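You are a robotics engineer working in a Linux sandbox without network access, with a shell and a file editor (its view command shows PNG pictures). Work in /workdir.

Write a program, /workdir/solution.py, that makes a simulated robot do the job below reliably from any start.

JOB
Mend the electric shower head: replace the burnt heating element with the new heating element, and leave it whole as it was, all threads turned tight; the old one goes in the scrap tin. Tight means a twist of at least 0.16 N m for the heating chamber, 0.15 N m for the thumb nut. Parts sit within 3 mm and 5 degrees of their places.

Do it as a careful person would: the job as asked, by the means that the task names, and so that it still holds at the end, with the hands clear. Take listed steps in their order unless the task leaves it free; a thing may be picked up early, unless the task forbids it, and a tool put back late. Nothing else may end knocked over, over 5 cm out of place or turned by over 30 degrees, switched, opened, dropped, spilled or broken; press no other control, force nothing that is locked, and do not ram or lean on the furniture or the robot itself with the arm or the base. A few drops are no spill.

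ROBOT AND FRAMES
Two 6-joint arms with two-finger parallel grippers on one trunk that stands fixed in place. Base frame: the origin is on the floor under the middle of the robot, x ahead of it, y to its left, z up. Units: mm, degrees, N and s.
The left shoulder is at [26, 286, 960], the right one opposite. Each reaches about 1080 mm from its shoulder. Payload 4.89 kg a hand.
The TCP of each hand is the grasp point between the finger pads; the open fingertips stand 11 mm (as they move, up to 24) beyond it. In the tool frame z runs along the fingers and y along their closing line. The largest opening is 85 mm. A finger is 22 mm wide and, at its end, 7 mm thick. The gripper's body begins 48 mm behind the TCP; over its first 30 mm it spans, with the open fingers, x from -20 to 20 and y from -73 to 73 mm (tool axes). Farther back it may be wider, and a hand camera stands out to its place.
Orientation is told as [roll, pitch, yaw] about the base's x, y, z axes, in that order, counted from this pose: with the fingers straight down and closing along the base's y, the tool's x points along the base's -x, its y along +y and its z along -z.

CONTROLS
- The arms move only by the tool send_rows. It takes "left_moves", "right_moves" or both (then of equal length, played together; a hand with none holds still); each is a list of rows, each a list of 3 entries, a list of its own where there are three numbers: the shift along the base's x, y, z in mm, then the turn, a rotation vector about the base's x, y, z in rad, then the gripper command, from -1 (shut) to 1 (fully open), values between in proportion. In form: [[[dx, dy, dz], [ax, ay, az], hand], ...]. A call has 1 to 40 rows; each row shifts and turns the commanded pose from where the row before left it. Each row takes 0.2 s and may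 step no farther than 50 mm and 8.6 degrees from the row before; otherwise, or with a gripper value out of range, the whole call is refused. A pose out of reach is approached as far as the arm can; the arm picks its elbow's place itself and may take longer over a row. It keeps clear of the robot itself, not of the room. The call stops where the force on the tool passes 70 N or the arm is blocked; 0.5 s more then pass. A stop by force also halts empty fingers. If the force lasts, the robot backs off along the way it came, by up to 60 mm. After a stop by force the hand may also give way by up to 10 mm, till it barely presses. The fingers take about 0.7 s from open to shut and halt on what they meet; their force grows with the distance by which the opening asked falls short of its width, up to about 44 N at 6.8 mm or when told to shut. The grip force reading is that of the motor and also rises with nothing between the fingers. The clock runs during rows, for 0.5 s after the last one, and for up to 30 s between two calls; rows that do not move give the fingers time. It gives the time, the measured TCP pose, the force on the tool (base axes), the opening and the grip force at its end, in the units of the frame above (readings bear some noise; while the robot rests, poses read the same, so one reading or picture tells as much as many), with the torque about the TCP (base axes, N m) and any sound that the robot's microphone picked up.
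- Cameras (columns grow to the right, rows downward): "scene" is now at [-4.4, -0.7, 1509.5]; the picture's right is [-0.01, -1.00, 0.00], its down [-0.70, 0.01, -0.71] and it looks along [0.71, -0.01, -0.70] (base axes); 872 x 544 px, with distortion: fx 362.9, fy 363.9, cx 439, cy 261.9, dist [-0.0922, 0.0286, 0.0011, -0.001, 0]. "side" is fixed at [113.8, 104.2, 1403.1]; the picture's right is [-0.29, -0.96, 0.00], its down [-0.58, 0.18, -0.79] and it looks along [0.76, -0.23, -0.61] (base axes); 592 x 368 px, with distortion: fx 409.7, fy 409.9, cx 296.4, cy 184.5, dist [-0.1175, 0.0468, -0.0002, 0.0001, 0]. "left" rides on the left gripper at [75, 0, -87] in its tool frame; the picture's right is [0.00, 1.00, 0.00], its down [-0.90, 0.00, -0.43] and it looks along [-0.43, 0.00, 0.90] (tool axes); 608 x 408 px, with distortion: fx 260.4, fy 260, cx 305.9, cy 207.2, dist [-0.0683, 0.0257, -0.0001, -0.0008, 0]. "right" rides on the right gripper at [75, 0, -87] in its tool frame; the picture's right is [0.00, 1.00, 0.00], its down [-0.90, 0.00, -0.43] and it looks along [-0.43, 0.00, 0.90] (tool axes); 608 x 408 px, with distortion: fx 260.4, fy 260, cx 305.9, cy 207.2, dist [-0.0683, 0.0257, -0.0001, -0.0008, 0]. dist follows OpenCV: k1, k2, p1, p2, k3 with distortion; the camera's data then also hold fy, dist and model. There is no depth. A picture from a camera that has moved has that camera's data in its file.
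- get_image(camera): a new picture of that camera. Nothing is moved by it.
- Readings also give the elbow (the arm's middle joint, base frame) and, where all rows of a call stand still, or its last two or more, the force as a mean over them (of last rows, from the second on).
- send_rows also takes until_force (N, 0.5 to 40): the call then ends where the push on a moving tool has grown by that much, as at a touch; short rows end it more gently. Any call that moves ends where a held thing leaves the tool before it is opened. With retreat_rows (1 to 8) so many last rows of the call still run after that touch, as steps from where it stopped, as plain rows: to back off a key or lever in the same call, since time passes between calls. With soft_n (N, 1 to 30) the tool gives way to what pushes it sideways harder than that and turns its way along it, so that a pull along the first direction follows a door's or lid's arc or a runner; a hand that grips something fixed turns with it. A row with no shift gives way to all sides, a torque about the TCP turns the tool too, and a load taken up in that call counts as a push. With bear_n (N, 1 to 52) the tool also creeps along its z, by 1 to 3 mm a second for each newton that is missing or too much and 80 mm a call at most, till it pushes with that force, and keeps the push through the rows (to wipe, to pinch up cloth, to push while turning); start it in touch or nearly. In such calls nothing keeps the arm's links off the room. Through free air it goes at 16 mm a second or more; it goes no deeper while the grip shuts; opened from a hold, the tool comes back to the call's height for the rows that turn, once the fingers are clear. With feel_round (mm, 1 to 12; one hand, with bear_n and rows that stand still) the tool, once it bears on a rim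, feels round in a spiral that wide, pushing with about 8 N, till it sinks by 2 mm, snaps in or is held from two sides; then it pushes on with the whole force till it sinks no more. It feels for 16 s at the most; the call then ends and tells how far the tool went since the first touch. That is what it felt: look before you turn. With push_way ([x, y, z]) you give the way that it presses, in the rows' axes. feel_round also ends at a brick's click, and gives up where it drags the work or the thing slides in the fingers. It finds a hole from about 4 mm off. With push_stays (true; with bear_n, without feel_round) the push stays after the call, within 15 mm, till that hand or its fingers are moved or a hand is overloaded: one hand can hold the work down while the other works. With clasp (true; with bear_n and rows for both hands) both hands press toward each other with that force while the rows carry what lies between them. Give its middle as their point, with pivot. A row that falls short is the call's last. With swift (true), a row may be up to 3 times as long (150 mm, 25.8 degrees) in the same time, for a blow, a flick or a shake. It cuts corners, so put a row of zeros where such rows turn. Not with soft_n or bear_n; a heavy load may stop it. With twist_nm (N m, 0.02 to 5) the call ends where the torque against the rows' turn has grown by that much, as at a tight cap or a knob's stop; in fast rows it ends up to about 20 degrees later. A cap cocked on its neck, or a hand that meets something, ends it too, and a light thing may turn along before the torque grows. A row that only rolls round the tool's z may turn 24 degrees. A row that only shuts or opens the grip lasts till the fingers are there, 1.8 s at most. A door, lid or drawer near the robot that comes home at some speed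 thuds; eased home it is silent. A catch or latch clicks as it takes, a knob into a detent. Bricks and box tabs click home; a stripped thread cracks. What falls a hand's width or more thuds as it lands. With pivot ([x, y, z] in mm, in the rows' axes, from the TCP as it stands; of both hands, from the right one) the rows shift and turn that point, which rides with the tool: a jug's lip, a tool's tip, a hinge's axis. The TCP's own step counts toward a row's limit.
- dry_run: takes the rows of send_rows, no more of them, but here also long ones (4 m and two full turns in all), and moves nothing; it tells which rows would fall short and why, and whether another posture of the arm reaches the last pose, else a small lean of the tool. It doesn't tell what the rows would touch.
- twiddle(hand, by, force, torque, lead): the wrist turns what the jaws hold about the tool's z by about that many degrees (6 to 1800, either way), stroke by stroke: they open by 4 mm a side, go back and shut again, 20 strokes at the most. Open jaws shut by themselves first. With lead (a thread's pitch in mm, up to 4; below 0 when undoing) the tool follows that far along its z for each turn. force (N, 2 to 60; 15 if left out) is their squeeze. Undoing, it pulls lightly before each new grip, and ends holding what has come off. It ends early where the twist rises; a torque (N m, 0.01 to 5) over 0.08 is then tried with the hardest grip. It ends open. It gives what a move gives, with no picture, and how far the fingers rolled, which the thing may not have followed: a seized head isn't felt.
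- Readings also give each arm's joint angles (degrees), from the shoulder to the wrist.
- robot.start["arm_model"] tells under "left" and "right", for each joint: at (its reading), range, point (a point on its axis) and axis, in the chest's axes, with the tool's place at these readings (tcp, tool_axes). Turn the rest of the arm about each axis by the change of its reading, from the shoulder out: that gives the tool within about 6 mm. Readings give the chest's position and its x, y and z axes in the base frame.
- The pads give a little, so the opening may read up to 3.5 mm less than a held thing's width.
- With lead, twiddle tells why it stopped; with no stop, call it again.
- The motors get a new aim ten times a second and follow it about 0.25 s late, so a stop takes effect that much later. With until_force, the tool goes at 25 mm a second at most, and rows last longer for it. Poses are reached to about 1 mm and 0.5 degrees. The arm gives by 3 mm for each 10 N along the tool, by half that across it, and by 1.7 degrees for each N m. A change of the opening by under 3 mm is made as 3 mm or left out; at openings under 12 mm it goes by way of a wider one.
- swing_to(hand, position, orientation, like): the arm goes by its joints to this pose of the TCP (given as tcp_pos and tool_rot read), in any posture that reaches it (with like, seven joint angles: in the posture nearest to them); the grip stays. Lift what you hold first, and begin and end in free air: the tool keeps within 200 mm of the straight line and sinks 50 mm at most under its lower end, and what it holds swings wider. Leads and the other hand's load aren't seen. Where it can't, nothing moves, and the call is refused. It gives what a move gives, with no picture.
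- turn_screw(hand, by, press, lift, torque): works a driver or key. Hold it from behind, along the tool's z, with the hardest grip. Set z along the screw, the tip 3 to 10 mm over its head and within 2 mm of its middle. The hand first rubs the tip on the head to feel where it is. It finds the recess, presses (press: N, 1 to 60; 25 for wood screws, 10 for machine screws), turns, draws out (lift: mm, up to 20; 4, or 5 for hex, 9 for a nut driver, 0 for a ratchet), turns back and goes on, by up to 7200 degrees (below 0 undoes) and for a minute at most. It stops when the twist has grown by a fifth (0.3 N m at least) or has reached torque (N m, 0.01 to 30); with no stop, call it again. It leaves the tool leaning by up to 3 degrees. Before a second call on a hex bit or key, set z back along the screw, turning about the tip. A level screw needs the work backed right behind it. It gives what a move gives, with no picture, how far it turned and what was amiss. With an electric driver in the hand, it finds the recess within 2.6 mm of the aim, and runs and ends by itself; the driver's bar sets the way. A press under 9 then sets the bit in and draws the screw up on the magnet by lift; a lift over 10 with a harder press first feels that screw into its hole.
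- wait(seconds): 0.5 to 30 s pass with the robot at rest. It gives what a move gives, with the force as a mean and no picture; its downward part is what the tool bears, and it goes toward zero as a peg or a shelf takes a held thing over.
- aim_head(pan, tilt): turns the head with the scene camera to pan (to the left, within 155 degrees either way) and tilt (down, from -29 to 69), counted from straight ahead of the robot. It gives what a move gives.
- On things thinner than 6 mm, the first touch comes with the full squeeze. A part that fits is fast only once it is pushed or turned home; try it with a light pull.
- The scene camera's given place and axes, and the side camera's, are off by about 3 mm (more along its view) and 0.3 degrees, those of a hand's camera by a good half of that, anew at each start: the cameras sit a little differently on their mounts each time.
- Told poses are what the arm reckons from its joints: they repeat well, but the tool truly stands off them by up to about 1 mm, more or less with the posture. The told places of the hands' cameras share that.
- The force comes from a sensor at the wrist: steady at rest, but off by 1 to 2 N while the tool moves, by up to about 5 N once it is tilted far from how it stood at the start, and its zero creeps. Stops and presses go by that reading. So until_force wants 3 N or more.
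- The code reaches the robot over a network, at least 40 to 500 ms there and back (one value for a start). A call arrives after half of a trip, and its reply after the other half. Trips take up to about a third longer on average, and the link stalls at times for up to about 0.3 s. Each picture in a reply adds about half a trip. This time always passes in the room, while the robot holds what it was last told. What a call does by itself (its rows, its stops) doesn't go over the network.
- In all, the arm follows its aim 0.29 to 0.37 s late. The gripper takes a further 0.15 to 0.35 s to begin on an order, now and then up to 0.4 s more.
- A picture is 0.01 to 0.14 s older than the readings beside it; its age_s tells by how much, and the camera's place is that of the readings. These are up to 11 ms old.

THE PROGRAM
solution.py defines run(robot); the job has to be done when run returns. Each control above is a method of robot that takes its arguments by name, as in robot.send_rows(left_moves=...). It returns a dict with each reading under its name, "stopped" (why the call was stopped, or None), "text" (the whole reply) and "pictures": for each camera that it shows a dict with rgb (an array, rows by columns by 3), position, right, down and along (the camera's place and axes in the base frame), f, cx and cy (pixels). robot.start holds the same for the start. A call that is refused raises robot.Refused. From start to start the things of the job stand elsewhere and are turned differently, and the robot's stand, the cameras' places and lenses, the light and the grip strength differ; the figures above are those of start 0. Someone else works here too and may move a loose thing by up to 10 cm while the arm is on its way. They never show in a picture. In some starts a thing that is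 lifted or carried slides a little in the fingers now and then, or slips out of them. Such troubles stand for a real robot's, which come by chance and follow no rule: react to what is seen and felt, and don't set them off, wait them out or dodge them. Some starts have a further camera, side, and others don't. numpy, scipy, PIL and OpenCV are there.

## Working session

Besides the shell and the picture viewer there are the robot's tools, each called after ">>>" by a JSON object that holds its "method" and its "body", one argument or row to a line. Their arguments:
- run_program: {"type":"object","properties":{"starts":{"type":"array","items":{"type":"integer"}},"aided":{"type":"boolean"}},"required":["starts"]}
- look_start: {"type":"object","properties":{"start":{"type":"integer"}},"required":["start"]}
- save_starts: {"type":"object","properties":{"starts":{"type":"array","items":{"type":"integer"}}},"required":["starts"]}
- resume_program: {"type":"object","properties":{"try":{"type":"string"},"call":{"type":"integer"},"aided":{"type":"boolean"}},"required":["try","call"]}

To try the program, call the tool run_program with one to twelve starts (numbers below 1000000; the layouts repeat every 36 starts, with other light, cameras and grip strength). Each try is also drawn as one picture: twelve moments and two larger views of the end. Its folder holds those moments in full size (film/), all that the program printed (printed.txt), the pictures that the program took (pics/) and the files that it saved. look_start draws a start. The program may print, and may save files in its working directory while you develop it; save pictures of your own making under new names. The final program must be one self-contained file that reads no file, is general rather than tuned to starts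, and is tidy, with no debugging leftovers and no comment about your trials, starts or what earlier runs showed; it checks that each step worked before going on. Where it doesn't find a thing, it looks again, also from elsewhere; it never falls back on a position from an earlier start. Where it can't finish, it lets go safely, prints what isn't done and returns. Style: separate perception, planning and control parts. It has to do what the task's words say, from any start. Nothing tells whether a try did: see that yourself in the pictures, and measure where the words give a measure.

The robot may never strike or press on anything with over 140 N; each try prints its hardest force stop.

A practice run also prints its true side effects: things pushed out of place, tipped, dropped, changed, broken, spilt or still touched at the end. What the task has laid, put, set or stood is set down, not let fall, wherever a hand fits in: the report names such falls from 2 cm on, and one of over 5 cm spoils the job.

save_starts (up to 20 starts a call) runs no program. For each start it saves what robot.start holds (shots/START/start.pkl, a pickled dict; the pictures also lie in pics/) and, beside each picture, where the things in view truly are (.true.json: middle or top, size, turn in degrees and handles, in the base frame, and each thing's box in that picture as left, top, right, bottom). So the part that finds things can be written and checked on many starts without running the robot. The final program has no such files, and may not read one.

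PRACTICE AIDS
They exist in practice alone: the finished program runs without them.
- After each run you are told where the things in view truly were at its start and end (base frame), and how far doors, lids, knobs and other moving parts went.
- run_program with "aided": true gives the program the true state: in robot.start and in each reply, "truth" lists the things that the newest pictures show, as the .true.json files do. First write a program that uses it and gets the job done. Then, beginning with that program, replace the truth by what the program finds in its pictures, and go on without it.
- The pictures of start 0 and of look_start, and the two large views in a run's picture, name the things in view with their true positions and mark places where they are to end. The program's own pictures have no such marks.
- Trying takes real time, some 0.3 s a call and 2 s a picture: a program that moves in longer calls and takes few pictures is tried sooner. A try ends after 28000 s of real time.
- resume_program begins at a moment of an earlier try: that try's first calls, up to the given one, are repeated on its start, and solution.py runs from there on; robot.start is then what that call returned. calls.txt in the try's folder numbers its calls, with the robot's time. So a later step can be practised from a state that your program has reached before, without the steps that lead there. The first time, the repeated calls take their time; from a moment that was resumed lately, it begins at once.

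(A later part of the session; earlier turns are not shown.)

```bash
cd /workdir; cat src/30_see.py src/33_shape.py src/35_find.py
```

```text
# ======================================================================================
# Perception
# ======================================================================================

FAINT_EDGE = 0.014      # change of colour for each pixel that grain and noise stay under


def ramp(values, low, high):
    """0 at low and 1 at high, whichever of them is the larger."""
    return np.clip((values - low) / (high - low), 0.0, 1.0)


class View:
    """One picture with its camera, its colours and the pixels that the robot itself hides."""

    def __init__(self, picture, arms, hand=None):
        """arms maps each hand to (pose, opening, ball centres, ball radii); hand is the one it rides on."""
        self.rgb = np.asarray(picture["rgb"], np.float32) / 255
        self.focal = np.array([picture["f"], picture.get("fy", picture["f"])])
        self.middle = np.array([picture["cx"], picture["cy"]])
        self.dist = np.array(picture.get("dist", np.zeros(5)), float)
        self.told_position = np.array(picture["position"], float)
        self.told_axes = np.array([picture["right"], picture["down"], picture["along"]], float).T
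        self.position, self.axes = self.told_position, self.told_axes
        self.arms, self.hand = arms, hand
        self.tool = arms[hand][0] if hand else None
        self.in_the_way = ()
        self._maps = {}

    def correct(self, mount):
        """Apply the error of the camera's mount: a shift and a rotation vector in the tool's axes."""
        self.position = self.told_position + self.tool.axes @ mount[:3]
        self.axes = Rotation.from_rotvec(self.tool.axes @ mount[3:]).as_matrix() @ self.told_axes
        return self

    def _masked_anew(self, **changes):
        view = copy(self)
        vars(view).update(changes, _maps={name: image for name, image in self._maps.items() if name != "clear"})
        return view

    def close_up(self):
        """The view of what the hand holds, which the other arm does not hide."""
        return self._masked_anew(arms={self.hand: self.arms[self.hand]})

    def past(self, grasp):
        """The view of what lies beyond a held part."""
        pose = grasp.pose(self.tool)
        return self._masked_anew(in_the_way=[pose.point(np.concatenate([ring(radius + 1, low), ring(radius + 1, high)]))
                                             for radius, low, high in grasp.part.steps])

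    def pixel_size(self, point):
        return float(np.linalg.norm(point - self.position) / self.focal[0])

    def in_picture(self, point, margin):
        """Whether a point is in the field of view, or within some mm of it."""
        return bool(np.all(np.abs(self.project(point) - self.middle) < self.middle + margin / self.pixel_size(point)))

    def project(self, points):
        """Pixels of points; those far outside the field of view come out far outside the picture."""
        local = (np.asarray(points, float) - self.position) @ self.axes
        depth = np.maximum(local[..., 2], 1e-3)
        x, y = local[..., 0] / depth, local[..., 1] / depth
        r2 = np.minimum(x * x + y * y, 3.0)
        k1, k2, p1, p2, k3 = self.dist
        gain = 1 + r2 * (k1 + r2 * (k2 + r2 * k3))
        x, y = np.clip(x, -9, 9), np.clip(y, -9, 9)
        bent = np.stack([x * gain + 2 * p1 * x * y + p2 * (r2 + 2 * x * x),
                         y * gain + p1 * (r2 + 2 * y * y) + 2 * p2 * x * y], -1)
        return bent * self.focal + self.middle

    def rays(self, pixels):
        matrix = np.array([[self.focal[0], 0, self.middle[0]], [0, self.focal[1], self.middle[1]], [0, 0, 1]])
        flat = cv2.undistortPointsIter(np.asarray(pixels, float).reshape(-1, 1, 2), matrix, self.dist,
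                                       None, None, (3, 30, 1e-7)).reshape(-1, 2)
        return np.column_stack([flat, np.ones(len(flat))]) @ self.axes.T

    def on_level(self, pixels, z):
        """Where the rays of these pixels meet the level z."""
        rays = self.rays(pixels)
        return self.position + rays * ((z - self.position[2]) / rays[:, 2:])

    @staticmethod
    def read(image, pixels):
        """Values of an image between its pixels; zero outside it."""
        shape = pixels.shape[:-1]
        flat = pixels.reshape(-1, 2).astype(np.float32)
        flat = np.concatenate([flat, np.zeros((-len(flat) % 1024, 2), np.float32)]).reshape(-1, 1024, 2)
        values = cv2.remap(image, flat, None, cv2.INTER_LINEAR, borderMode=cv2.BORDER_CONSTANT)
        return values.reshape((-1,) + image.shape[2:])[:int(np.prod(shape))].reshape(shape + image.shape[2:])

    def map(self, name):
        """An image that tells for each pixel how far it is 'clear' of the robot or of some colour, or its 'slant'."""
        if name not in self._maps:
            self._maps.update({"clear": self._clear, "slant": self._slant}.get(name, self._colours)())
        return self._maps[name]

    def _slant(self):
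        """The way in which the colour changes, as a vector of twice the angle that is short where it is faint."""
        smooth = cv2.GaussianBlur(np.sqrt(self.rgb + 0.02), (0, 0), 0.7)
        dx, dy = (cv2.Sobel(smooth, -1, *order, scale=1 / 8) for order in ((1, 0), (0, 1)))
        xx, yy, xy = (cv2.GaussianBlur((a * b).sum(2), (0, 0), 0.8) for a, b in ((dx, dx), (dy, dy), (dx, dy)))
        return dict(slant=np.dstack([xx - yy, 2 * xy]) / (xx + yy + FAINT_EDGE ** 2)[..., None])

    def edges_near(self, pixels, normals, reach):
        """Along each normal, the offset of the sharpest change of colour within reach, and how plain it is."""
        offsets = np.arange(-reach - 1.0, reach + 1.01, 0.25)
        across = pixels[:, None] + normals[:, None] * offsets[:, None]
        along = normals[:, None, ::-1] * (1, -1)
        colours = np.mean([self.read(self.rgb, across + along * side) for side in (-1.0, 0.0, 1.0)], 0)
        change = np.linalg.norm(ndimage.gaussian_filter1d(colours, 2.2, axis=1, order=1, mode="nearest"), axis=2) * 4
        peaks = (change[:, 1:-1] > change[:, :-2]) & (change[:, 1:-1] >= change[:, 2:]) & (np.abs(offsets[1:-1]) <= reach)
        best = np.argmax(peaks * change[:, 1:-1] * np.exp(-(offsets[1:-1] / reach) ** 2), 1)
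        rows = np.arange(len(best))
        before, top, after = (change[rows, best + step] for step in range(3))
        between = 0.125 * (after - before) / np.maximum(2 * top - before - after, 1e-9)
        plain = peaks[rows, best] * ramp(top, FAINT_EDGE, 4 * FAINT_EDGE) * (self.read(self.map("clear"), pixels) > 0.99)
        return offsets[best + 1] + np.clip(between, -0.25, 0.25), plain

    def _colours(self):
        hue, sat, val = cv2.split(cv2.cvtColor(cv2.GaussianBlur(self.rgb, (0, 0), 0.7), cv2.COLOR_RGB2HSV))
        hue = wrap(hue - 90) + 90

        def hues(low, high, soft):
            return ramp(hue, low - soft, low) * ramp(hue, high + soft, high)

        maps = dict(
            wood=hues(24.5, 46, 3) * ramp(sat, 0.18, 0.27) * ramp(sat, 0.74, 0.64) * ramp(val, 0.15, 0.28),
            floor=hues(13, 22, 3) * ramp(sat, 0.55, 0.68),
            red=hues(-12, 10, 5) * ramp(sat, 0.30, 0.48) * ramp(val, 0.06, 0.14))
        return {name: image.astype(np.float32) for name, image in maps.items()}

    def _clear(self):
        clear = np.ones(self.rgb.shape[:2], np.uint8)
        solids = list(self.in_the_way)
        for hand, (pose, opening, centres, radii) in self.arms.items():
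            if hand == self.hand:
                solids += [pose.point(corners) for corners in gripper_solids(opening)]
            else:
                solids += [self._outline(centre, radius + 3) for centre, radius in zip(centres, radii)]
        for points in solids:
            points = points[(points - self.position) @ self.axes[:, 2] > 5]
            if len(points) > 2:
                cv2.fillConvexPoly(clear, cv2.convexHull(np.round(self.project(points)).astype(np.int32)), 0)
        return dict(clear=cv2.erode(clear, np.ones((5, 5)), borderValue=0).astype(np.float32))

    def _outline(self, centre, radius):
        sight = centre - self.position
        across = np.linalg.svd(sight[None])[2][1:]
        return centre + ring(radius * 1.08, 0, 12)[:, :2] @ across


def gripper_solids(opening):
    """Corners (tool frame) of convex pieces that cover the gripper as its own camera sees it."""
    half, tip = opening / 2, finger_reach(opening)

    def plate(outline, x=11.0):
        return np.array([(x, y, z) for y, z in outline], float)

    pad = [(y, z) for y in (half, half + 7.5) for z in (tip - 3, tip - 38)]
    heel = [(half + 6, tip - 11), (half + 11.5, tip - 13), (half + 15, tip - 45), (half, tip - 45)]
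    links = [(half - 1, tip - 42), (half + 32, tip - 44), (half + 34, tip - 52), (max(63, half + 34), -62), (min(half - 2, 16), -62)]
    fingers = [np.concatenate([plate(pad), plate(pad, -9.0)]), plate(heel), plate(links)]
    return [plate(product((-30, 30), (-52, -66)))] + [piece * (1, side, 1) for piece in fingers for side in (1, -1)]


@dataclass(frozen=True, eq=False)
class Turned:
    """A round piece. Its profile of (radius, height) goes up the outside and inward over the top."""
    profile: tuple
    place: Pose = Pose(np.zeros(3), np.eye(3))

    def lifted(self, height):
        return Turned(self.profile, self.place.raised(height))

    def strokes(self, eye):
        """Short pieces (n by 2 by 3) of the rims and outlines that show from there."""
        profile, eye = np.array(self.profile, float), self.place.local(eye)
        runs = np.diff(profile, axis=0)
        normals = runs[:, ::-1] * (1, -1) / np.linalg.norm(runs, axis=1, keepdims=True)
        toward, far, strokes = np.arctan2(eye[1], eye[0]), np.hypot(*eye[:2]), []

        def spot(radius, z, angle):
            return np.stack(np.broadcast_arrays(radius * np.cos(toward + angle), radius * np.sin(toward + angle), z), -1)

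        for (radius, z), below, above in zip(profile[1:], normals, normals[1:]):
            angles = np.linspace(0, 2 * np.pi, int(14 + 1.6 * radius), endpoint=False)
            lower, upper = (n[0] * (far * np.cos(angles) - radius) + n[1] * (eye[2] - z) > 0 for n in (below, above))
            convex = below[0] * above[1] > below[1] * above[0]
            shown = convex & ((lower != upper) | (lower & upper & (below @ above < 0.6)))
            strokes.append(spot(radius, z, angles[shown, None] + (-0.02, 0.02)))
        for start, run, normal in zip(profile, runs, normals):
            cosine = (start[0] - normal[1] * (eye[2] - start[1]) / max(normal[0], 1e-6)) / max(far, 1e-6)
            count = int(np.linalg.norm(run) / 4)
            if normal[0] > 0.3 and abs(cosine) < 1 and count:
                points = start + run * ((np.arange(count)[:, None, None] + [[0.45], [0.55]]) / count)
                strokes += [spot(points[..., 0], points[..., 1], side * np.arccos(cosine)) for side in (-1, 1)]
        return self.place.point(np.concatenate(strokes))

    def hides(self, points, eye):
        """Which of some points lie behind this piece."""
        points, eye = self.place.local(points), self.place.local(eye)
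        hidden = np.zeros(len(points), bool)
        for start, end in zip(self.profile, self.profile[1:]):
            for radius, z in np.linspace(start, end, 2 + int((end[1] - start[1]) / 5)) if end[1] > start[1] else ():
                share = (z - points[:, 2]) / (eye[2] - points[:, 2])
                crossing = points[:, :2] + share[:, None] * (eye[:2] - points[:, :2])
                hidden |= (share > 1e-3) & (share < 1) & (np.linalg.norm(crossing, axis=1) < radius - 0.4)
        return hidden


@dataclass(frozen=True, eq=False)
class Oblong:
    """A level rectangular edge without its corners. With a depth, the lower edges of its near sides show too."""
    length: float
    width: float
    z: float
    corner: float = 1.5
    depth: float = 0.0

    def strokes(self, eye):
        strokes = []
        for axis, side in product((0, 1), (-1, 1)):
            aside, half = np.roll((self.length / 2, self.width / 2), axis)
            heights = [self.z] + [self.z - self.depth] * bool(self.depth and side * eye[axis] > aside + 0.1 * eye[2])
            for z, along in product(heights, np.linspace(self.corner - half, half - self.corner, int(3 + half / 3))):
                strokes.append([(*np.roll((side * aside, along + step), axis), z) for step in (-0.2, 0.2)])
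        return np.array(strokes)

    def hides(self, points, eye):
        return np.zeros(len(points), bool)


@dataclass(frozen=True, eq=False)
class Shape:
    """How a thing looks: its pieces, the hindmost first, and pieces in front of them whose edges do not count."""
    pieces: tuple
    screens: tuple = ()
    period: float = 0.0     # the turn after which it looks the same again, unless it is round

    def strokes(self, view, pose):
        """Short pieces of the edges that a view shows of the thing in a pose, in the thing's own frame."""
        eye, strokes = pose.local(view.position), np.zeros((0, 2, 3))
        for piece in self.pieces + self.screens:
            if piece not in self.screens:
                strokes = np.concatenate([strokes, piece.strokes(eye)])
            strokes = strokes[~piece.hides(strokes.mean(1), eye)]
        return strokes


def drum(radius, low, high, hole=0.0):
    return Turned(((0, low), (radius, low), (radius, high), (hole, high)) + (((hole, high - 3),) if hole else ()))


PIPE = Turned(((13, 52), (13, 62.4), (PIPE_RADIUS, 62.4), (PIPE_RADIUS, PIPE_END), (0, PIPE_END)),
              Pose(UP * PIPE_HEIGHT, turn((0, 1, 0), 90)))
BODY_WALL = ((0, 0), (44, 0), (49.7, 12), (50.3, 26), (50.3, BODY_HEIGHT))
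FACE_WALL = ((48.8, 18), (47.1, 35.6), (0, 35.6))
FACE_HUB = drum(14.3, 36, 47.8, 4.7)
ELEMENT = (drum(12.2, 9, 41), drum(12.3, 41, 53))
SHAPES = {
    NUT: Shape((drum(12.9, 0, 14, 4.5),)),
    SEAL: Shape((drum(11.4, 0, 8, 4.8),)),
    FACE: Shape((Turned(((0, 0), (50.2, 0)) + FACE_WALL), FACE_HUB)),
    SIEVE: Shape((drum(32, 0, 2.6), drum(11, 2.6, 14, 4.8))),
    CHAMBER: Shape((drum(23.9, 0, 58), drum(3.8, 58, 103.5))),
    OLD: Shape(ELEMENT), NEW: Shape(ELEMENT)}
SEATED_SHAPES = {**SHAPES, FACE: Shape((Turned(FACE_WALL), FACE_HUB))}
SPARE = Shape(tuple(piece.lifted(ELEMENT_IN_BLOCK) for piece in ELEMENT))
BLOCK = Shape((Oblong(BLOCK_SIDE, BLOCK_SIDE, BLOCK_BASE), Oblong(BLOCK_STEP, BLOCK_STEP, BLOCK_TOP)) + SPARE.pieces, period=90)
SLOT = Shape((Oblong(15.5, 9.3, BLOCK_TOP),), period=180)
TIN = Shape((Oblong(TIN_LENGTH - 1, TIN_WIDTH - 1, TIN_RIM, corner=12, depth=TIN_RIM - 1),), period=180)


def head_shape(fitted):
    """The shower head, without its pipe, with some of its parts on it."""
    def on_seat(part, count=None):
        return tuple(piece.lifted(part.seat) for piece in SHAPES[part].pieces[:count] if part in fitted)

    if FACE in fitted:
        wall = BODY_WALL + tuple((radius, z + FACE.seat) for radius, z in FACE_WALL)
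        pieces = (Turned(wall), FACE_HUB.lifted(FACE.seat)) + on_seat(SEAL) + on_seat(NUT)
    else:
        pieces = (Turned(BODY_WALL + ((46.8, BODY_HEIGHT), (46.8, BODY_HEIGHT - 5))),)
        if CHAMBER in fitted:
            pieces += on_seat(CHAMBER, 1) + on_seat(SIEVE)
        else:
            pieces += (drum(19.5, RING_TOP - 12, RING_TOP, 15.5),) + on_seat(OLD) + on_seat(NEW)
    if CHAMBER in fitted and NUT not in fitted:
        pieces += (drum(3.8, max([SIEVE.seat] + [part.seat + part.height for part in fitted if part is not CHAMBER]), STUD_TOP - 0.5),)
    return Shape(pieces)


TILE = 60.0         # side of the squares in which the table is searched
LIKE = 0.48         # least share of a shape's edges that a picture of the thing bears out


def normals_of(ends):
    """Unit normals of strokes that are given by the pixels of their ends."""
    normals = (ends[:, 1] - ends[:, 0])[:, ::-1] * (1, -1)
    return normals / np.maximum(np.linalg.norm(normals, axis=1, keepdims=True), 1e-9)


def edge_scores(view, shape, pose, shifts=np.zeros((1, 3)), most=1000, in_sight=0.35):
    """For each shift of a pose, the share of the shape's edges that a view bears out."""
    strokes = pose.point(shape.strokes(view, pose))
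    strokes = strokes[::1 + len(strokes) // most]
    x, y = normals_of(view.project(strokes)).T
    pixels = view.project(strokes.mean(1) + shifts[:, None])
    clear = view.read(view.map("clear"), pixels)
    agreement = np.sum(view.read(view.map("slant"), pixels) * np.stack([x * x - y * y, 2 * x * y], 1), -1)
    return (clear * agreement).sum(1) / np.maximum(clear.sum(1), max(in_sight * len(strokes), 18))


def fit_edges(views, shape, place, guess, spread, reaches=(2.5, 1.5)):
    """The values, near a guess, for which the shape's edges lie best on those seen; place(values, view) is its pose."""
    values = guess = np.array(guess, float)
    for reach in reaches:
        seen = []
        for view in views:
            pose = place(values, view)
            strokes = shape.strokes(view, pose)
            ends = view.project(pose.point(strokes))
            normals = normals_of(ends)
            offsets, plain = view.edges_near(ends.mean(1), normals, reach)
            seen.append((view, strokes.mean(1), ends.mean(1) + normals * offsets[:, None], normals * plain[:, None]))

        def misfit(trial):
            misses = [np.sum((view.project(place(trial, view).point(points)) - pixels) * normals, 1)
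                      for view, points, pixels, normals in seen]
            misses = np.concatenate(misses) / 0.4
            return np.concatenate([misses / (1 + misses ** 2) ** 0.4, (trial - guess) / spread])

        values = least_squares(misfit, values, x_scale=spread, xtol=1e-6, ftol=1e-5).x
    return values


def fit_spot(view, shape, spot, spread=(4.0, 4.0, 4.0)):
    values = fit_edges([view], shape, lambda values, _: Spot(values[:2], values[2]).pose, [*spot.xy, spot.yaw], spread)
    return Spot(values[:2], values[2])


def level(places):
    return np.insert(np.reshape(places, (-1, 2)), 2, 0, axis=1)


def match(view, shape, guess, in_sight=0.35):
    """The shape's best fit to a view within a few pixels of a guess, however it is turned, as (score, spot)."""
    pixel = view.pixel_size(guess.point(0, 0, 30))
    shifts = level(grid((0, 0), 6 + 2 * pixel, 6 + 2 * pixel, 1.3 * pixel))
    turns = np.arange(-shape.period / 2, shape.period / 2, 2.5 * pixel + 1) if shape.period else [0.0]
    scores = np.array([edge_scores(view, shape, Spot(guess.xy, guess.yaw + by).pose, shifts, 300, in_sight) for by in turns])
    best_turn, best_shift = np.unravel_index(np.argmax(scores), scores.shape)
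    spot = fit_spot(view, shape, Spot(guess.xy + shifts[best_shift, :2], guess.yaw + turns[best_turn]))
    return edge_scores(view, shape, spot.pose, in_sight=in_sight)[0], spot


def best_of(places, scores, count):
    """The places with the highest scores, none close to another."""
    scores, found = scores.copy(), []
    while len(found) < count and scores.max(initial=0) > 0.1:
        found.append(places[np.argmax(scores)])
        scores[np.linalg.norm(places - found[-1], axis=1) < 15] = 0
    return found


def places_by_edges(view, shape, tiles, count=4):
    """Where, in some square tiles of the table, a view is most like a round shape."""
    places, scores = [np.zeros((0, 2))], [np.zeros(0)]
    for middle in tiles:
        if view.in_picture(at(middle, TABLE_Z), TILE):
            shifts = level(grid((0, 0), TILE / 2, TILE / 2, 1.6 * view.pixel_size(at(middle, TABLE_Z + 30))))
            places.append(middle + shifts[:, :2])
            scores.append(edge_scores(view, shape, Spot(middle).pose, shifts, 90, 0.6))
    return best_of(np.concatenate(places), np.concatenate(scores), count)


def red_places(view, tiles, count=3):
    """Where, in some square tiles of the table, a view shows a red patch of the tin's size."""
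    places = np.reshape([grid(middle, TILE / 2, TILE / 2, 3.0) for middle in tiles], (-1, 2))

    def share(*rings):
        points = np.concatenate([ring(radius, TABLE_Z + z, 12) for radius, z in rings])
        return view.read(view.map("red"), view.project(level(places)[:, None] + points)).mean(1)

    return best_of(places, share((20, TIN_RIM), (40, TIN_RIM), (54, TIN_RIM)) - share((85, 10)), count)


def find_near(view, shape, guess):
    """Where a thing is, if that is within a few mm of a guess, else None."""
    score, spot = match(view, shape, guess)
    return spot if score > LIKE else None


def find_within(views, shape, tiles, others=()):
    """Where a thing is in some tiles of the table, but not at other things' places; None if it is not seen."""
    found = []
    for view in views:
        places = red_places(view, tiles) if shape is TIN else places_by_edges(view, SPARE if shape is BLOCK else shape, tiles)
        matches = [match(view, shape, Spot(xy), 0.6) for xy in places if all(distance(xy, other) > 25 for other in others)]
        found += [(score, spot, view) for score, spot in matches if score > LIKE - 0.04]

    def support(spot):
        return sum(max([score - 0.35 for score, each, seen_in in found if seen_in is view and distance(each.xy, spot.xy) < 50],
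                       default=0) for view in views)

    def worth(entry):
        score, spot, view = entry
        return support(spot) + score - 0.05 * view.pixel_size(spot.point(0, 0, 0))

    return max(found, key=worth)[1] if found else None


def with_pipe(fitted):
    return Shape((PIPE,) + head_shape(fitted).pieces)


def find_pipe(view, head, fitted):
    """The head's place with the way its pipe points, or None if the pipe is not seen."""
    shape = Shape((PIPE,), screens=head_shape(fitted).pieces[:1])
    yaws = np.arange(-180.0, 180.0, 1.5)
    scores = [edge_scores(view, shape, Spot(head.xy, yaw).pose, in_sight=0.6)[0] for yaw in yaws]
    return fit_spot(view, with_pipe(fitted), Spot(head.xy, yaws[np.argmax(scores)])) if max(scores) > LIKE else None


def find_head(view, tiles, fitted):
    """Where the head is in some tiles of the table, if it is seen there with its pipe."""
    spot = find_within([view], head_shape(fitted), tiles)
    return spot and find_pipe(view, spot, fitted)


def calibrate(views, head, fitted):
    """From views of the head from all round: its place, and the error of the hand camera's mount."""
    def place(values, view):
        view.correct(values[3:])
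        return Spot(values[:2], values[2]).pose

    values = fit_edges(views, with_pipe(fitted), place, [*head.xy, head.yaw] + [0.0] * 6,
                       np.array([5, 5, 5, 1.6, 1.6, 2.5, 0.003, 0.003, 0.003]), reaches=(4.0, 2.5, 1.5, 1.5))
    return Spot(values[:2], values[2]), values[3:]


def find_held(view, grasp):
    """How a part sits in the fingers now, given how it sat before, or None if it is not seen there."""
    view, shape, slides = view.close_up(), SHAPES[grasp.part], np.arange(-12.0, 12.1, 0.5)
    scores = edge_scores(view, shape, grasp.pose(view.tool), slides[:, None] * view.tool.axes[:, 2])
    if scores.max() < 0.7 * LIKE:
        return None
    foot = grasp.foot + (0, 0, slides[np.argmax(scores - 0.008 * np.abs(slides))])
    foot = fit_edges([view], shape, lambda foot, _: Grasp(grasp.part, foot).pose(view.tool), foot, np.array([0.2, 0.15, 2.0]))
    return Grasp(grasp.part, foot, grasp.spin)


def find_seated(view, head, part):
    """How far over its seat in the head a part is, or None if it is not seen there."""
    shape, rises = SEATED_SHAPES[part], np.arange(-3.0, 14.1, 0.5)
    pose = head.pose.raised(part.seat)
    scores = edge_scores(view, shape, pose, rises[:, None] * UP)
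    values = fit_edges([view], shape, lambda shift, _: pose.shifted(shift), UP * rises[np.argmax(scores)], np.array([0.2, 0.2, 2.0]))
    return float(values[2]) if edge_scores(view, shape, pose.shifted(values))[0] > 0.75 * LIKE else None


def lies_in_tin(view, tin):
    """Whether something that is not red covers as much of the tin's floor as a heating element does."""
    cells = grid((0, 0), TIN_LENGTH / 2 - 6, TIN_WIDTH / 2 - 6, 1.0)
    low, high = (view.project(tin.pose.point(np.insert(cells, 2, z, axis=2))) for z in (15.0, TIN_RIM))
    behind_wall = cv2.convexHull(high.reshape(-1, 2).astype(np.float32))
    inside = np.zeros(view.rgb.shape[:2], np.float32)
    cv2.fillConvexPoly(inside, np.round(behind_wall).astype(np.int32), 1.0)
    covered = view.read(inside * view.map("clear") * (1 - view.map("red")), low) > 0.6
    return bool(ndimage.binary_opening(covered, iterations=3).sum() > OLD.width * OLD.height / 2)
```

```bash
cd /workdir; cat src/38_table.py src/40_kin.py src/45_plan.py
```

```text
def depth_behind_front(cells):
    """How far each cell of a patch lies behind the longest of its sides that face the robot."""
    hull = cv2.approxPolyDP(cv2.convexHull(cells.astype(np.float32)), 20.0, True)[:, 0]
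    sides = np.roll(hull, -1, 0) - hull
    inward = sides[:, ::-1] * (-1, 1) / np.linalg.norm(sides, axis=1, keepdims=True)
    front = np.argmax(np.linalg.norm(sides, axis=1) * (np.sum(inward * hull, 1) > 0))
    return np.maximum((cells - hull[front]) @ inward[front], 0)


class TableMap:
    """Where the table is bare, and where something tall stands on it."""
    STEP = 5.0
    CELLS = grid((725, -175), 525, 975, STEP)

    def __init__(self):
        self.wood = np.zeros(self.CELLS.shape[:2])
        self.floor = np.zeros(self.CELLS.shape[:2])
        self.bare = self.top = self.room = None
        self.clutter = np.zeros((0, 4))

    def add(self, views):
        """Take in what some views show. The table's top is the hull of the largest stretch of wood."""
        for view in views:
            pixels = view.project(np.dstack([self.CELLS, np.full(self.wood.shape, TABLE_Z)]))
            seen = view.read(view.map("clear"), pixels)
            self.wood += view.read(view.map("wood"), pixels) * seen
            self.floor += view.read(view.map("floor"), pixels) * seen
        bare = ndimage.uniform_filter(((self.wood > 0.6) & (self.wood > self.floor)).astype(float), 3) > 0.5
        labels, count = ndimage.label(ndimage.binary_opening(bare, iterations=3))
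        if not count:
            raise Failure("the table is not in sight")
        self.bare = labels == 1 + np.argmax(np.bincount(labels.ravel())[1:])
        top = np.zeros(self.bare.shape, np.uint8)
        cv2.fillConvexPoly(top, cv2.convexHull(np.argwhere(self.bare)[:, ::-1].astype(np.int32)), 1)
        self.top = top > 0

    def sort_out(self, known):
        """Note as clutter (x, y, radius, top) what covers the table, but for known (xy, radius) things."""
        covered = self.top & ~self.bare
        for xy, radius in known:
            covered &= np.linalg.norm(self.CELLS - xy, axis=2) > radius
        covered = ndimage.binary_opening(covered, iterations=2)
        self.room = ndimage.distance_transform_edt(self.top & ~covered) * self.STEP
        labels, count = ndimage.label(covered)
        posts = [np.zeros((0, 4))]
        for label in range(1, count + 1):
            patch = labels == label
            cells = self.CELLS[::3, ::3][patch[::3, ::3]]
            heights = np.full(len(cells), CLUTTER_HEIGHT)
            if patch.sum() * self.STEP ** 2 > LEAFLET_AREA:
                heights = np.minimum(heights + LEAFLET_SLOPE * depth_behind_front(cells), LEAFLET_HEIGHT)
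            posts.append(np.column_stack([cells, np.full(len(cells), 12.0), TABLE_Z + heights]))
        self.clutter = np.concatenate(posts)

    def room_at(self, places):
        """Distance from each place to the table's edge or to clutter."""
        index = (np.reshape(places, (-1, 2)) - self.CELLS[0, 0]) / self.STEP
        return ndimage.map_coordinates(self.room, index.T, order=1)

    def tiles(self, side=TILE):
        """The middles of square tiles that cover the table, but for its very edge."""
        every = slice(None, None, int(side / self.STEP))
        return self.CELLS[every, every][ndimage.binary_erosion(self.top, iterations=6)[every, every]]


# ======================================================================================
# Planning
# ======================================================================================

HEADROOM = 16.0     # kept between a hand, or what it holds, and a thing that it passes over


class Kinematics:
    """Closed-form model of one arm, in its elbow-up posture, and the balls that fill its shape."""

    def __init__(self, start, hand):
        model = start["arm_model"][hand]
        points = np.array(model["point"], float)
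        axes = np.array(model["axis"], float)
        self.side = 1.0 if hand == "right" else -1.0
        self.shoulder = points[0] + np.array(start["chest position"])
        across = axes[1]
        flat = points - np.outer(points @ across, across)
        tool_z = axes[6] * self.side
        self.upper = np.linalg.norm(flat[3] - flat[1])
        self.fore = np.linalg.norm(flat[4] - flat[3])
        self.wrist = abs((points[6] - points[5]) @ axes[5])
        self.flange = (np.array(model["tcp"]) - points[5]) @ tool_z
        self.offset = (points[5] - points[0]) @ across
        self.limits = np.array(model["range"], float)[[0, 1, 3, 4, 5, 6]]

    def solve(self, positions, axes):
        """Joint angles (n by 6) and the arm's joints in space for n poses; NaN where out of reach."""
        positions, axes = np.reshape(positions, (-1, 3)), np.reshape(axes, (-1, 3, 3))
        tool_x, tool_z = axes[:, :, 0], axes[:, :, 2]
        centre = positions - self.flange * tool_z
        rel = centre - self.shoulder
        with np.errstate(invalid="ignore", divide="ignore"):
            swing = np.arctan2(rel[:, 1], rel[:, 0]) - np.arcsin(self.offset / np.hypot(rel[:, 0], rel[:, 1]))
            out = np.stack([np.cos(swing), np.sin(swing), 0 * swing], 1)
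            across = np.cross(UP, out)
            link = np.cross(tool_z, across)
            link /= np.linalg.norm(link, axis=1, keepdims=True)
            knee = centre - self.wrist * link
            far, high = np.sum((knee - self.shoulder) * out, 1), knee[:, 2] - self.shoulder[2]
            bend = np.arccos((far ** 2 + high ** 2 - self.upper ** 2 - self.fore ** 2) / (2 * self.upper * self.fore))
            lift = np.arctan2(far, high) - np.arctan2(self.fore * np.sin(bend), self.upper + self.fore * np.cos(bend))
            nod = lift + bend - np.arctan2(-link[:, 2], np.sum(link * out, 1))
            lean = np.arccos(self.side * np.sum(tool_z * across, 1))
        roll = self.side * np.arctan2(np.sum(np.cross(-link, tool_x) * tool_z, 1), -np.sum(link * tool_x, 1))
        angles = np.degrees(np.stack([self.side * swing, lift, bend, nod, lean, roll], 1))
        elbow = self.shoulder + self.upper * (np.sin(lift)[:, None] * out + np.cos(lift)[:, None] * UP)
        return angles, dict(across=across * self.side, elbow=elbow, knee=knee, link=link, centre=centre)

    def reaches(self, positions, axes, wrist=3.0):
        """Whether each pose is reached with the elbow bent and every joint short of its end."""
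        angles, _ = self.solve(positions, axes)
        spare = np.array([4, 4, 14, 4, 4, wrist])
        with np.errstate(invalid="ignore"):
            inside = np.all((angles > self.limits[:, 0] + spare) & (angles < self.limits[:, 1] - spare), 1)
            return inside & (np.abs(angles[:, 4] - 90) < 68)

    def wrist_angle(self, pose):
        """The last joint's angle, counted as a turn about the tool's z."""
        return float(self.solve(pose.position, pose.axes)[0][0, 5] * self.side)

    def glide(self, start, goal, step):
        """Poses at even steps from one pose to another, rolling the way round that the last joint allows."""
        normal = np.cross(start.axes[:, 2], goal.axes[:, 2])
        angle = np.arctan2(np.linalg.norm(normal), start.axes[:, 2] @ goal.axes[:, 2])
        swing = normal / max(np.linalg.norm(normal), 1e-9) * angle
        roll = bearing((start.axes.T @ Rotation.from_rotvec(-swing).as_matrix() @ goal.axes)[:, 0])
        roll += 360 * np.round(np.nan_to_num(self.wrist_angle(goal) - self.wrist_angle(start) - roll) / 360)
        shift = goal.position - start.position
        count = int(np.ceil(max(np.linalg.norm(shift) / step, np.hypot(np.degrees(angle), roll) / 8.3, 1)))
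        return [Pose(start.position + shift * share,
                     Rotation.from_rotvec(swing * share).as_matrix() @ start.axes @ turn(UP, roll * share))
                for share in np.arange(1, count + 1) / count]

    def balls(self, positions, axes, opening, grasp=None):
        """Centres (n by m by 3) and radii (m) of balls that cover the arm, its hand and what it holds."""
        positions, axes = np.reshape(positions, (-1, 3)), np.reshape(axes, (-1, 3, 3))
        _, j = self.solve(positions, axes)
        tool_z, across = axes[:, :, 2], j["across"]
        links = [(self.shoulder + 138 * across, j["elbow"] + 138 * across, 62, 8),
                 (j["elbow"] + 150 * across, j["elbow"] - 20 * across, 84, 4),
                 (j["elbow"] + 7 * across, j["knee"] - 127 * across, 46, 10),
                 (j["knee"] - 145 * across, j["knee"], 46, 5),
                 (j["knee"] - 25 * j["link"], j["centre"], 46, 4),
                 (j["centre"] - 25 * tool_z, j["centre"] + 95 * tool_z, 46, 4)]
        centres = [a + (b - a) * t for a, b, _, n in links for t in np.linspace(0, 1, n)]
        radii = [r for _, _, r, n in links for _ in range(n)]
        hand = np.concatenate([hand_balls(opening), grasp.balls()]) if grasp else hand_balls(opening)
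        in_space = positions[:, None] + np.einsum("nij,mj->nmi", axes, hand[:, :3])
        return np.concatenate([np.stack(centres, 1), in_space], 1), np.concatenate([radii, hand[:, 3]])


def hand_balls(opening):
    """Balls (x, y, z, radius in the tool's frame) that cover the gripper and its camera."""
    half, tip = opening / 2, finger_reach(opening)
    balls = [(0, 0, -118, 42), (0, 0, -92, 40), (0, 0, -72, 28), (52, 0, -112, 20), (78, 0, -96, 24),
             (-42, -10, -118, 20), (-42, 10, -118, 20), (-42, -10, -98, 20), (-42, 10, -98, 20)]
    for side in (-1, 1):
        balls += [(x, side * (half + 4), tip - z, 7) for x in (-6, 6) for z in (6, 18, 30)]
        balls += [(x, side * (half + 12), tip - 48, 14) for x in (-7, 7)]
        balls += [(0, side * (half * 0.5 + 36), -42, 17), (0, side * (half * 0.25 + 44), -68, 19)]
    return np.array(balls, float)



def gaps_to_posts(centres, radii, posts):
    """For each pose, the least gap between its balls and some upright cylinders."""
    low, high = centres.min((0, 1)) - 150, centres.max((0, 1)) + 150
    posts = posts[np.all((posts[:, :2] > low[:2]) & (posts[:, :2] < high[:2]), 1) & (posts[:, 3] > low[2])]
    gaps = np.full(len(centres), 100.0)
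    for x, y, radius, top in posts:
        aside = np.hypot(centres[..., 0] - x, centres[..., 1] - y) - radius
        above = centres[..., 2] - top
        gap = np.hypot(np.maximum(aside, 0), np.maximum(above, 0)) + np.minimum(np.maximum(aside, above), 0)
        gaps = np.minimum(gaps, (gap - radii).min(1))
    return gaps


def gaps_to_balls(centres, radii, other_centres, other_radii):
    gaps = cdist(centres.reshape(-1, 3), other_centres.reshape(-1, 3)).reshape(centres.shape[:2] + (-1,))
    return (gaps - radii[:, None] - np.ravel(other_radii)).min((1, 2))


def stand_off(hold, share=1.0):
    """A pose on the left hand's line of approach to the pipe. At its far end, the hand is higher than the head."""
    return hold.advanced(-90 * share).raised(60 * share)


class Planner:
    """Chooses poses and ways that an arm reaches, and that keep it clear of the things and of the other arm."""
    ARM_GAP = 8.0       # wanted between the two arms on top of what is wanted between an arm and a thing

    def __init__(self, layout, arms):
        self.layout, self.left, self.right = layout, arms["left"], arms["right"]
        self.tried_places = []

    def outward(self, xy):
        """The way from the right shoulder to a place."""
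        return bearing(xy - self.right.model.shoulder[:2])

    def gaps(self, arm, poses, opening, grasp=None, but=()):
        """The room round the arm, and round what it holds, in each pose; far below zero if out of reach."""
        positions, axes = np.array([p.position for p in poses]), np.array([p.axes for p in poses])
        gaps = np.full(len(poses), -999.0)
        good = arm.model.reaches(positions, axes)
        if good.any():
            centres, radii = arm.model.balls(positions[good], axes[good], opening, grasp)
            other = self.left if arm is self.right else self.right
            gaps[good] = np.minimum(gaps_to_posts(centres, radii, self.layout.obstacles(but)),
                                    gaps_to_balls(centres, radii, *other.balls()) - self.ARM_GAP)
        return gaps

    def route(self, arm, goal, grasp=None, wanted=14.0):
        """Corners of a way through free air to a pose, or None. A long way leads over all that can be shifted."""
        start = arm.pose
        at_start, at_goal = self.gaps(arm, [start, goal], arm.opening, grasp)
        if at_goal < 0:
            return None
        over_all = TABLE_Z + self.layout.tallest + HEADROOM + (grasp.foot[2] if grasp else finger_reach(0))
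        ways = [[goal]] if distance(start.position, goal.position) < 25 else []
        for z in np.arange(over_all, TABLE_Z + 380, 20.0):
            up, over = start.at_least(z), goal.at_least(z)
            ways += [[up, over, goal], [up, Pose(up.position, goal.axes), over, goal], [up, Pose(over.position, start.axes), over, goal]]
        for least, corners in product((wanted, wanted / 3), ways):
            poses = [pose for a, b in zip([start] + corners, corners) for pose in arm.model.glide(a, b, 12.0)]
            from_ends = cdist([pose.position for pose in poses], [start.position, goal.position])
            needed = np.minimum((0.1 * from_ends + (max(at_start, -30), at_goal)).min(1) - 1, least)
            if np.all(self.gaps(arm, poses, arm.opening, grasp) >= needed):
                return corners
        return None

    def best_yaw(self, poses_at, opening, grasp=None, but=(), yaws=None, prefer=None):
        """The right hand's yaw whose poses, as poses_at(yaw) gives them, leave room, near a preferred one; and that room."""
        prefer = self.right.pose.yaw if prefer is None else prefer
        yaws = prefer + np.arange(-180.0, 180.0, 15.0) if yaws is None else np.asarray(yaws, float)
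        poses = [pose for yaw in yaws for pose in poses_at(yaw)]
        gaps = self.gaps(self.right, poses, opening, grasp, but).reshape(len(yaws), -1).min(1)
        best = np.argmax(np.minimum(gaps, 16.0) - np.abs(wrap(yaws - prefer)) / 45.0)
        return float(yaws[best]), float(gaps[best])

    def turned_back(self, xy):
        """The yaw from which the upright right hand has most room to turn clockwise over a place."""
        pose = Pose.upright(xy, TABLE_Z + STUD_TOP, self.outward(xy))
        return pose.yaw + self.right.model.wrist_angle(pose) + WRIST_RANGE

    def lookout(self, xy, side, grasp):
        """A pose from which the right hand's camera sees a place from above and from some side, or None."""
        yaw = self.outward(xy) + side
        poses = [Pose.upright(xy - back * heading(yaw), TABLE_Z + height, yaw)
                 for back in (30, 90, 150, 210) for height in (220, 280)]
        gaps = self.gaps(self.right, poses, self.right.opening, grasp)
        return next((pose for pose, gap in zip(poses, gaps) if gap > 20), None)

    def hold_poses(self):
        """Poses in which the left hand takes the pipe and leaves the right hand room to turn, the best first."""
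        head = self.layout.head
        pipe, across = at(heading(head.yaw), 0), at(heading(head.yaw + 90), 0)
        grip = head.point(PIPE_GRIP, 0, PIPE_HEIGHT)
        work = [Grasp.centred(CHAMBER).upright(head.xy, CHAMBER.seat + lift, yaw) for lift in (0, 50, 100) for yaw in range(0, 360, 20)]
        centres, radii = self.right.model.balls([p.position for p in work], [p.axes for p in work], CHAMBER.width + 16)
        centres = centres[np.isfinite(centres).all((1, 2))]
        found = []
        for lean, roll, flip in product(range(20, 66, 4), range(-48, 49, 8), (0, 180)):
            pose = Pose.upright(grip, grip[2] + 13.0, head.yaw + flip).turned(across, lean, grip).turned(pipe, roll, grip)
            way = [stand_off(pose, share) for share in (0, 0.15, 0.3, 0.5, 1)]
            positions, axes = [p.position for p in way], [p.axes for p in way]
            if not self.left.model.reaches(positions, axes, wrist=12.0).all():
                continue
            balls, sizes = self.left.model.balls(positions, axes, PIPE_OPENING)
            to_things = gaps_to_posts(balls, sizes, self.layout.obstacles(but=("pipe",))).min()
            to_table = (balls[..., 2] - sizes).min() - TABLE_Z
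            to_right = gaps_to_balls(balls[::2], sizes, centres, np.broadcast_to(radii, centres.shape[:2])).min()
            if min(to_things - 4, to_table - 1, to_right - 8) > 0:
                worth = min(to_things, 18) + min(to_table, 8) + min(to_right, 26) - abs(roll) / 5 - abs(lean - 50) / 10
                found.append((worth, pose))
        return [pose for _, pose in sorted(found, key=lambda pair: -pair[0])]

    def way_to_pipe(self):
        """The best pose to hold the pipe in, and the left hand's way to its stand-off."""
        for pose in self.hold_poses():
            corners = self.route(self.left, stand_off(pose), wanted=35.0)
            if corners:
                return pose, corners
        raise Failure("the left hand cannot reach the shower head's pipe")

    def resting_place(self, grasp):
        """A free spot near the head, not tried before and off the way to its pipe, with the yaw to set a part down in."""
        part, head = grasp.part, self.layout.head
        places = grid(head.xy, 324, 324, 12).reshape(-1, 2)
        kept_free = [(*xy, 10) for xy in self.tried_places + [head.point(along, 0, 0)[:2] for along in (120, 150, 180)]]
        posts = np.concatenate([self.layout.obstacles()[:, :3], kept_free])
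        room = np.minimum((cdist(places, posts[:, :2]) - posts[:, 2]).min(1), self.layout.table.room_at(places) - 15)
        reach = np.linalg.norm(places - self.right.model.shoulder[:2], axis=1)
        cost = np.linalg.norm(places - head.xy, axis=1) + np.maximum(reach - 820, 0)
        for margin, wanted in ((42, 15), (30, 10), (18, 6)):
            free = np.flatnonzero(room > part.radius + margin)
            for xy in places[free[np.argsort(cost[free])]][:250]:
                def column(yaw):
                    return [grasp.upright(xy, lift, yaw) for lift in (0, 40, 80, STUD_TOP + HEADROOM)]

                if self.gaps(self.right, column(self.outward(xy))[::3], part.width).min() > -200:
                    yaw, gap = self.best_yaw(column, part.width + 26, grasp)
                    if gap > wanted:
                        self.tried_places.append(xy)
                        return Spot(xy, yaw)
        raise Failure(f"there is no free place for the {part.name}")

    def tin_pose(self, grasp):
        """A pose that lays the held element, leaning far over, on the tin's floor."""
        tin, found = self.layout.tin, []
        for lean, way, flip in product(range(20, 56, 5), range(-90, 91, 15), (0, 180)):
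            outward = self.outward(tin.xy) + way
            foot = at(tin.xy + 18 * heading(outward), TABLE_Z + TIN_FLOOR + 6)
            pose = grasp.tool_pose(foot, tool_axes(outward, -lean) @ turn(UP, flip))
            gap = self.gaps(self.right, [pose, pose.raised(35), pose.raised(70)], grasp.part.width + 14, grasp).min()
            found.append((min(gap, 14.0) * 2 - abs(lean - 40) / 2 - abs(way) / 15, gap, pose))
        _, gap, pose = max(found, key=lambda entry: entry[0])
        if gap < 1:
            raise Blocked("the scrap tin is out of reach")
        return pose
```

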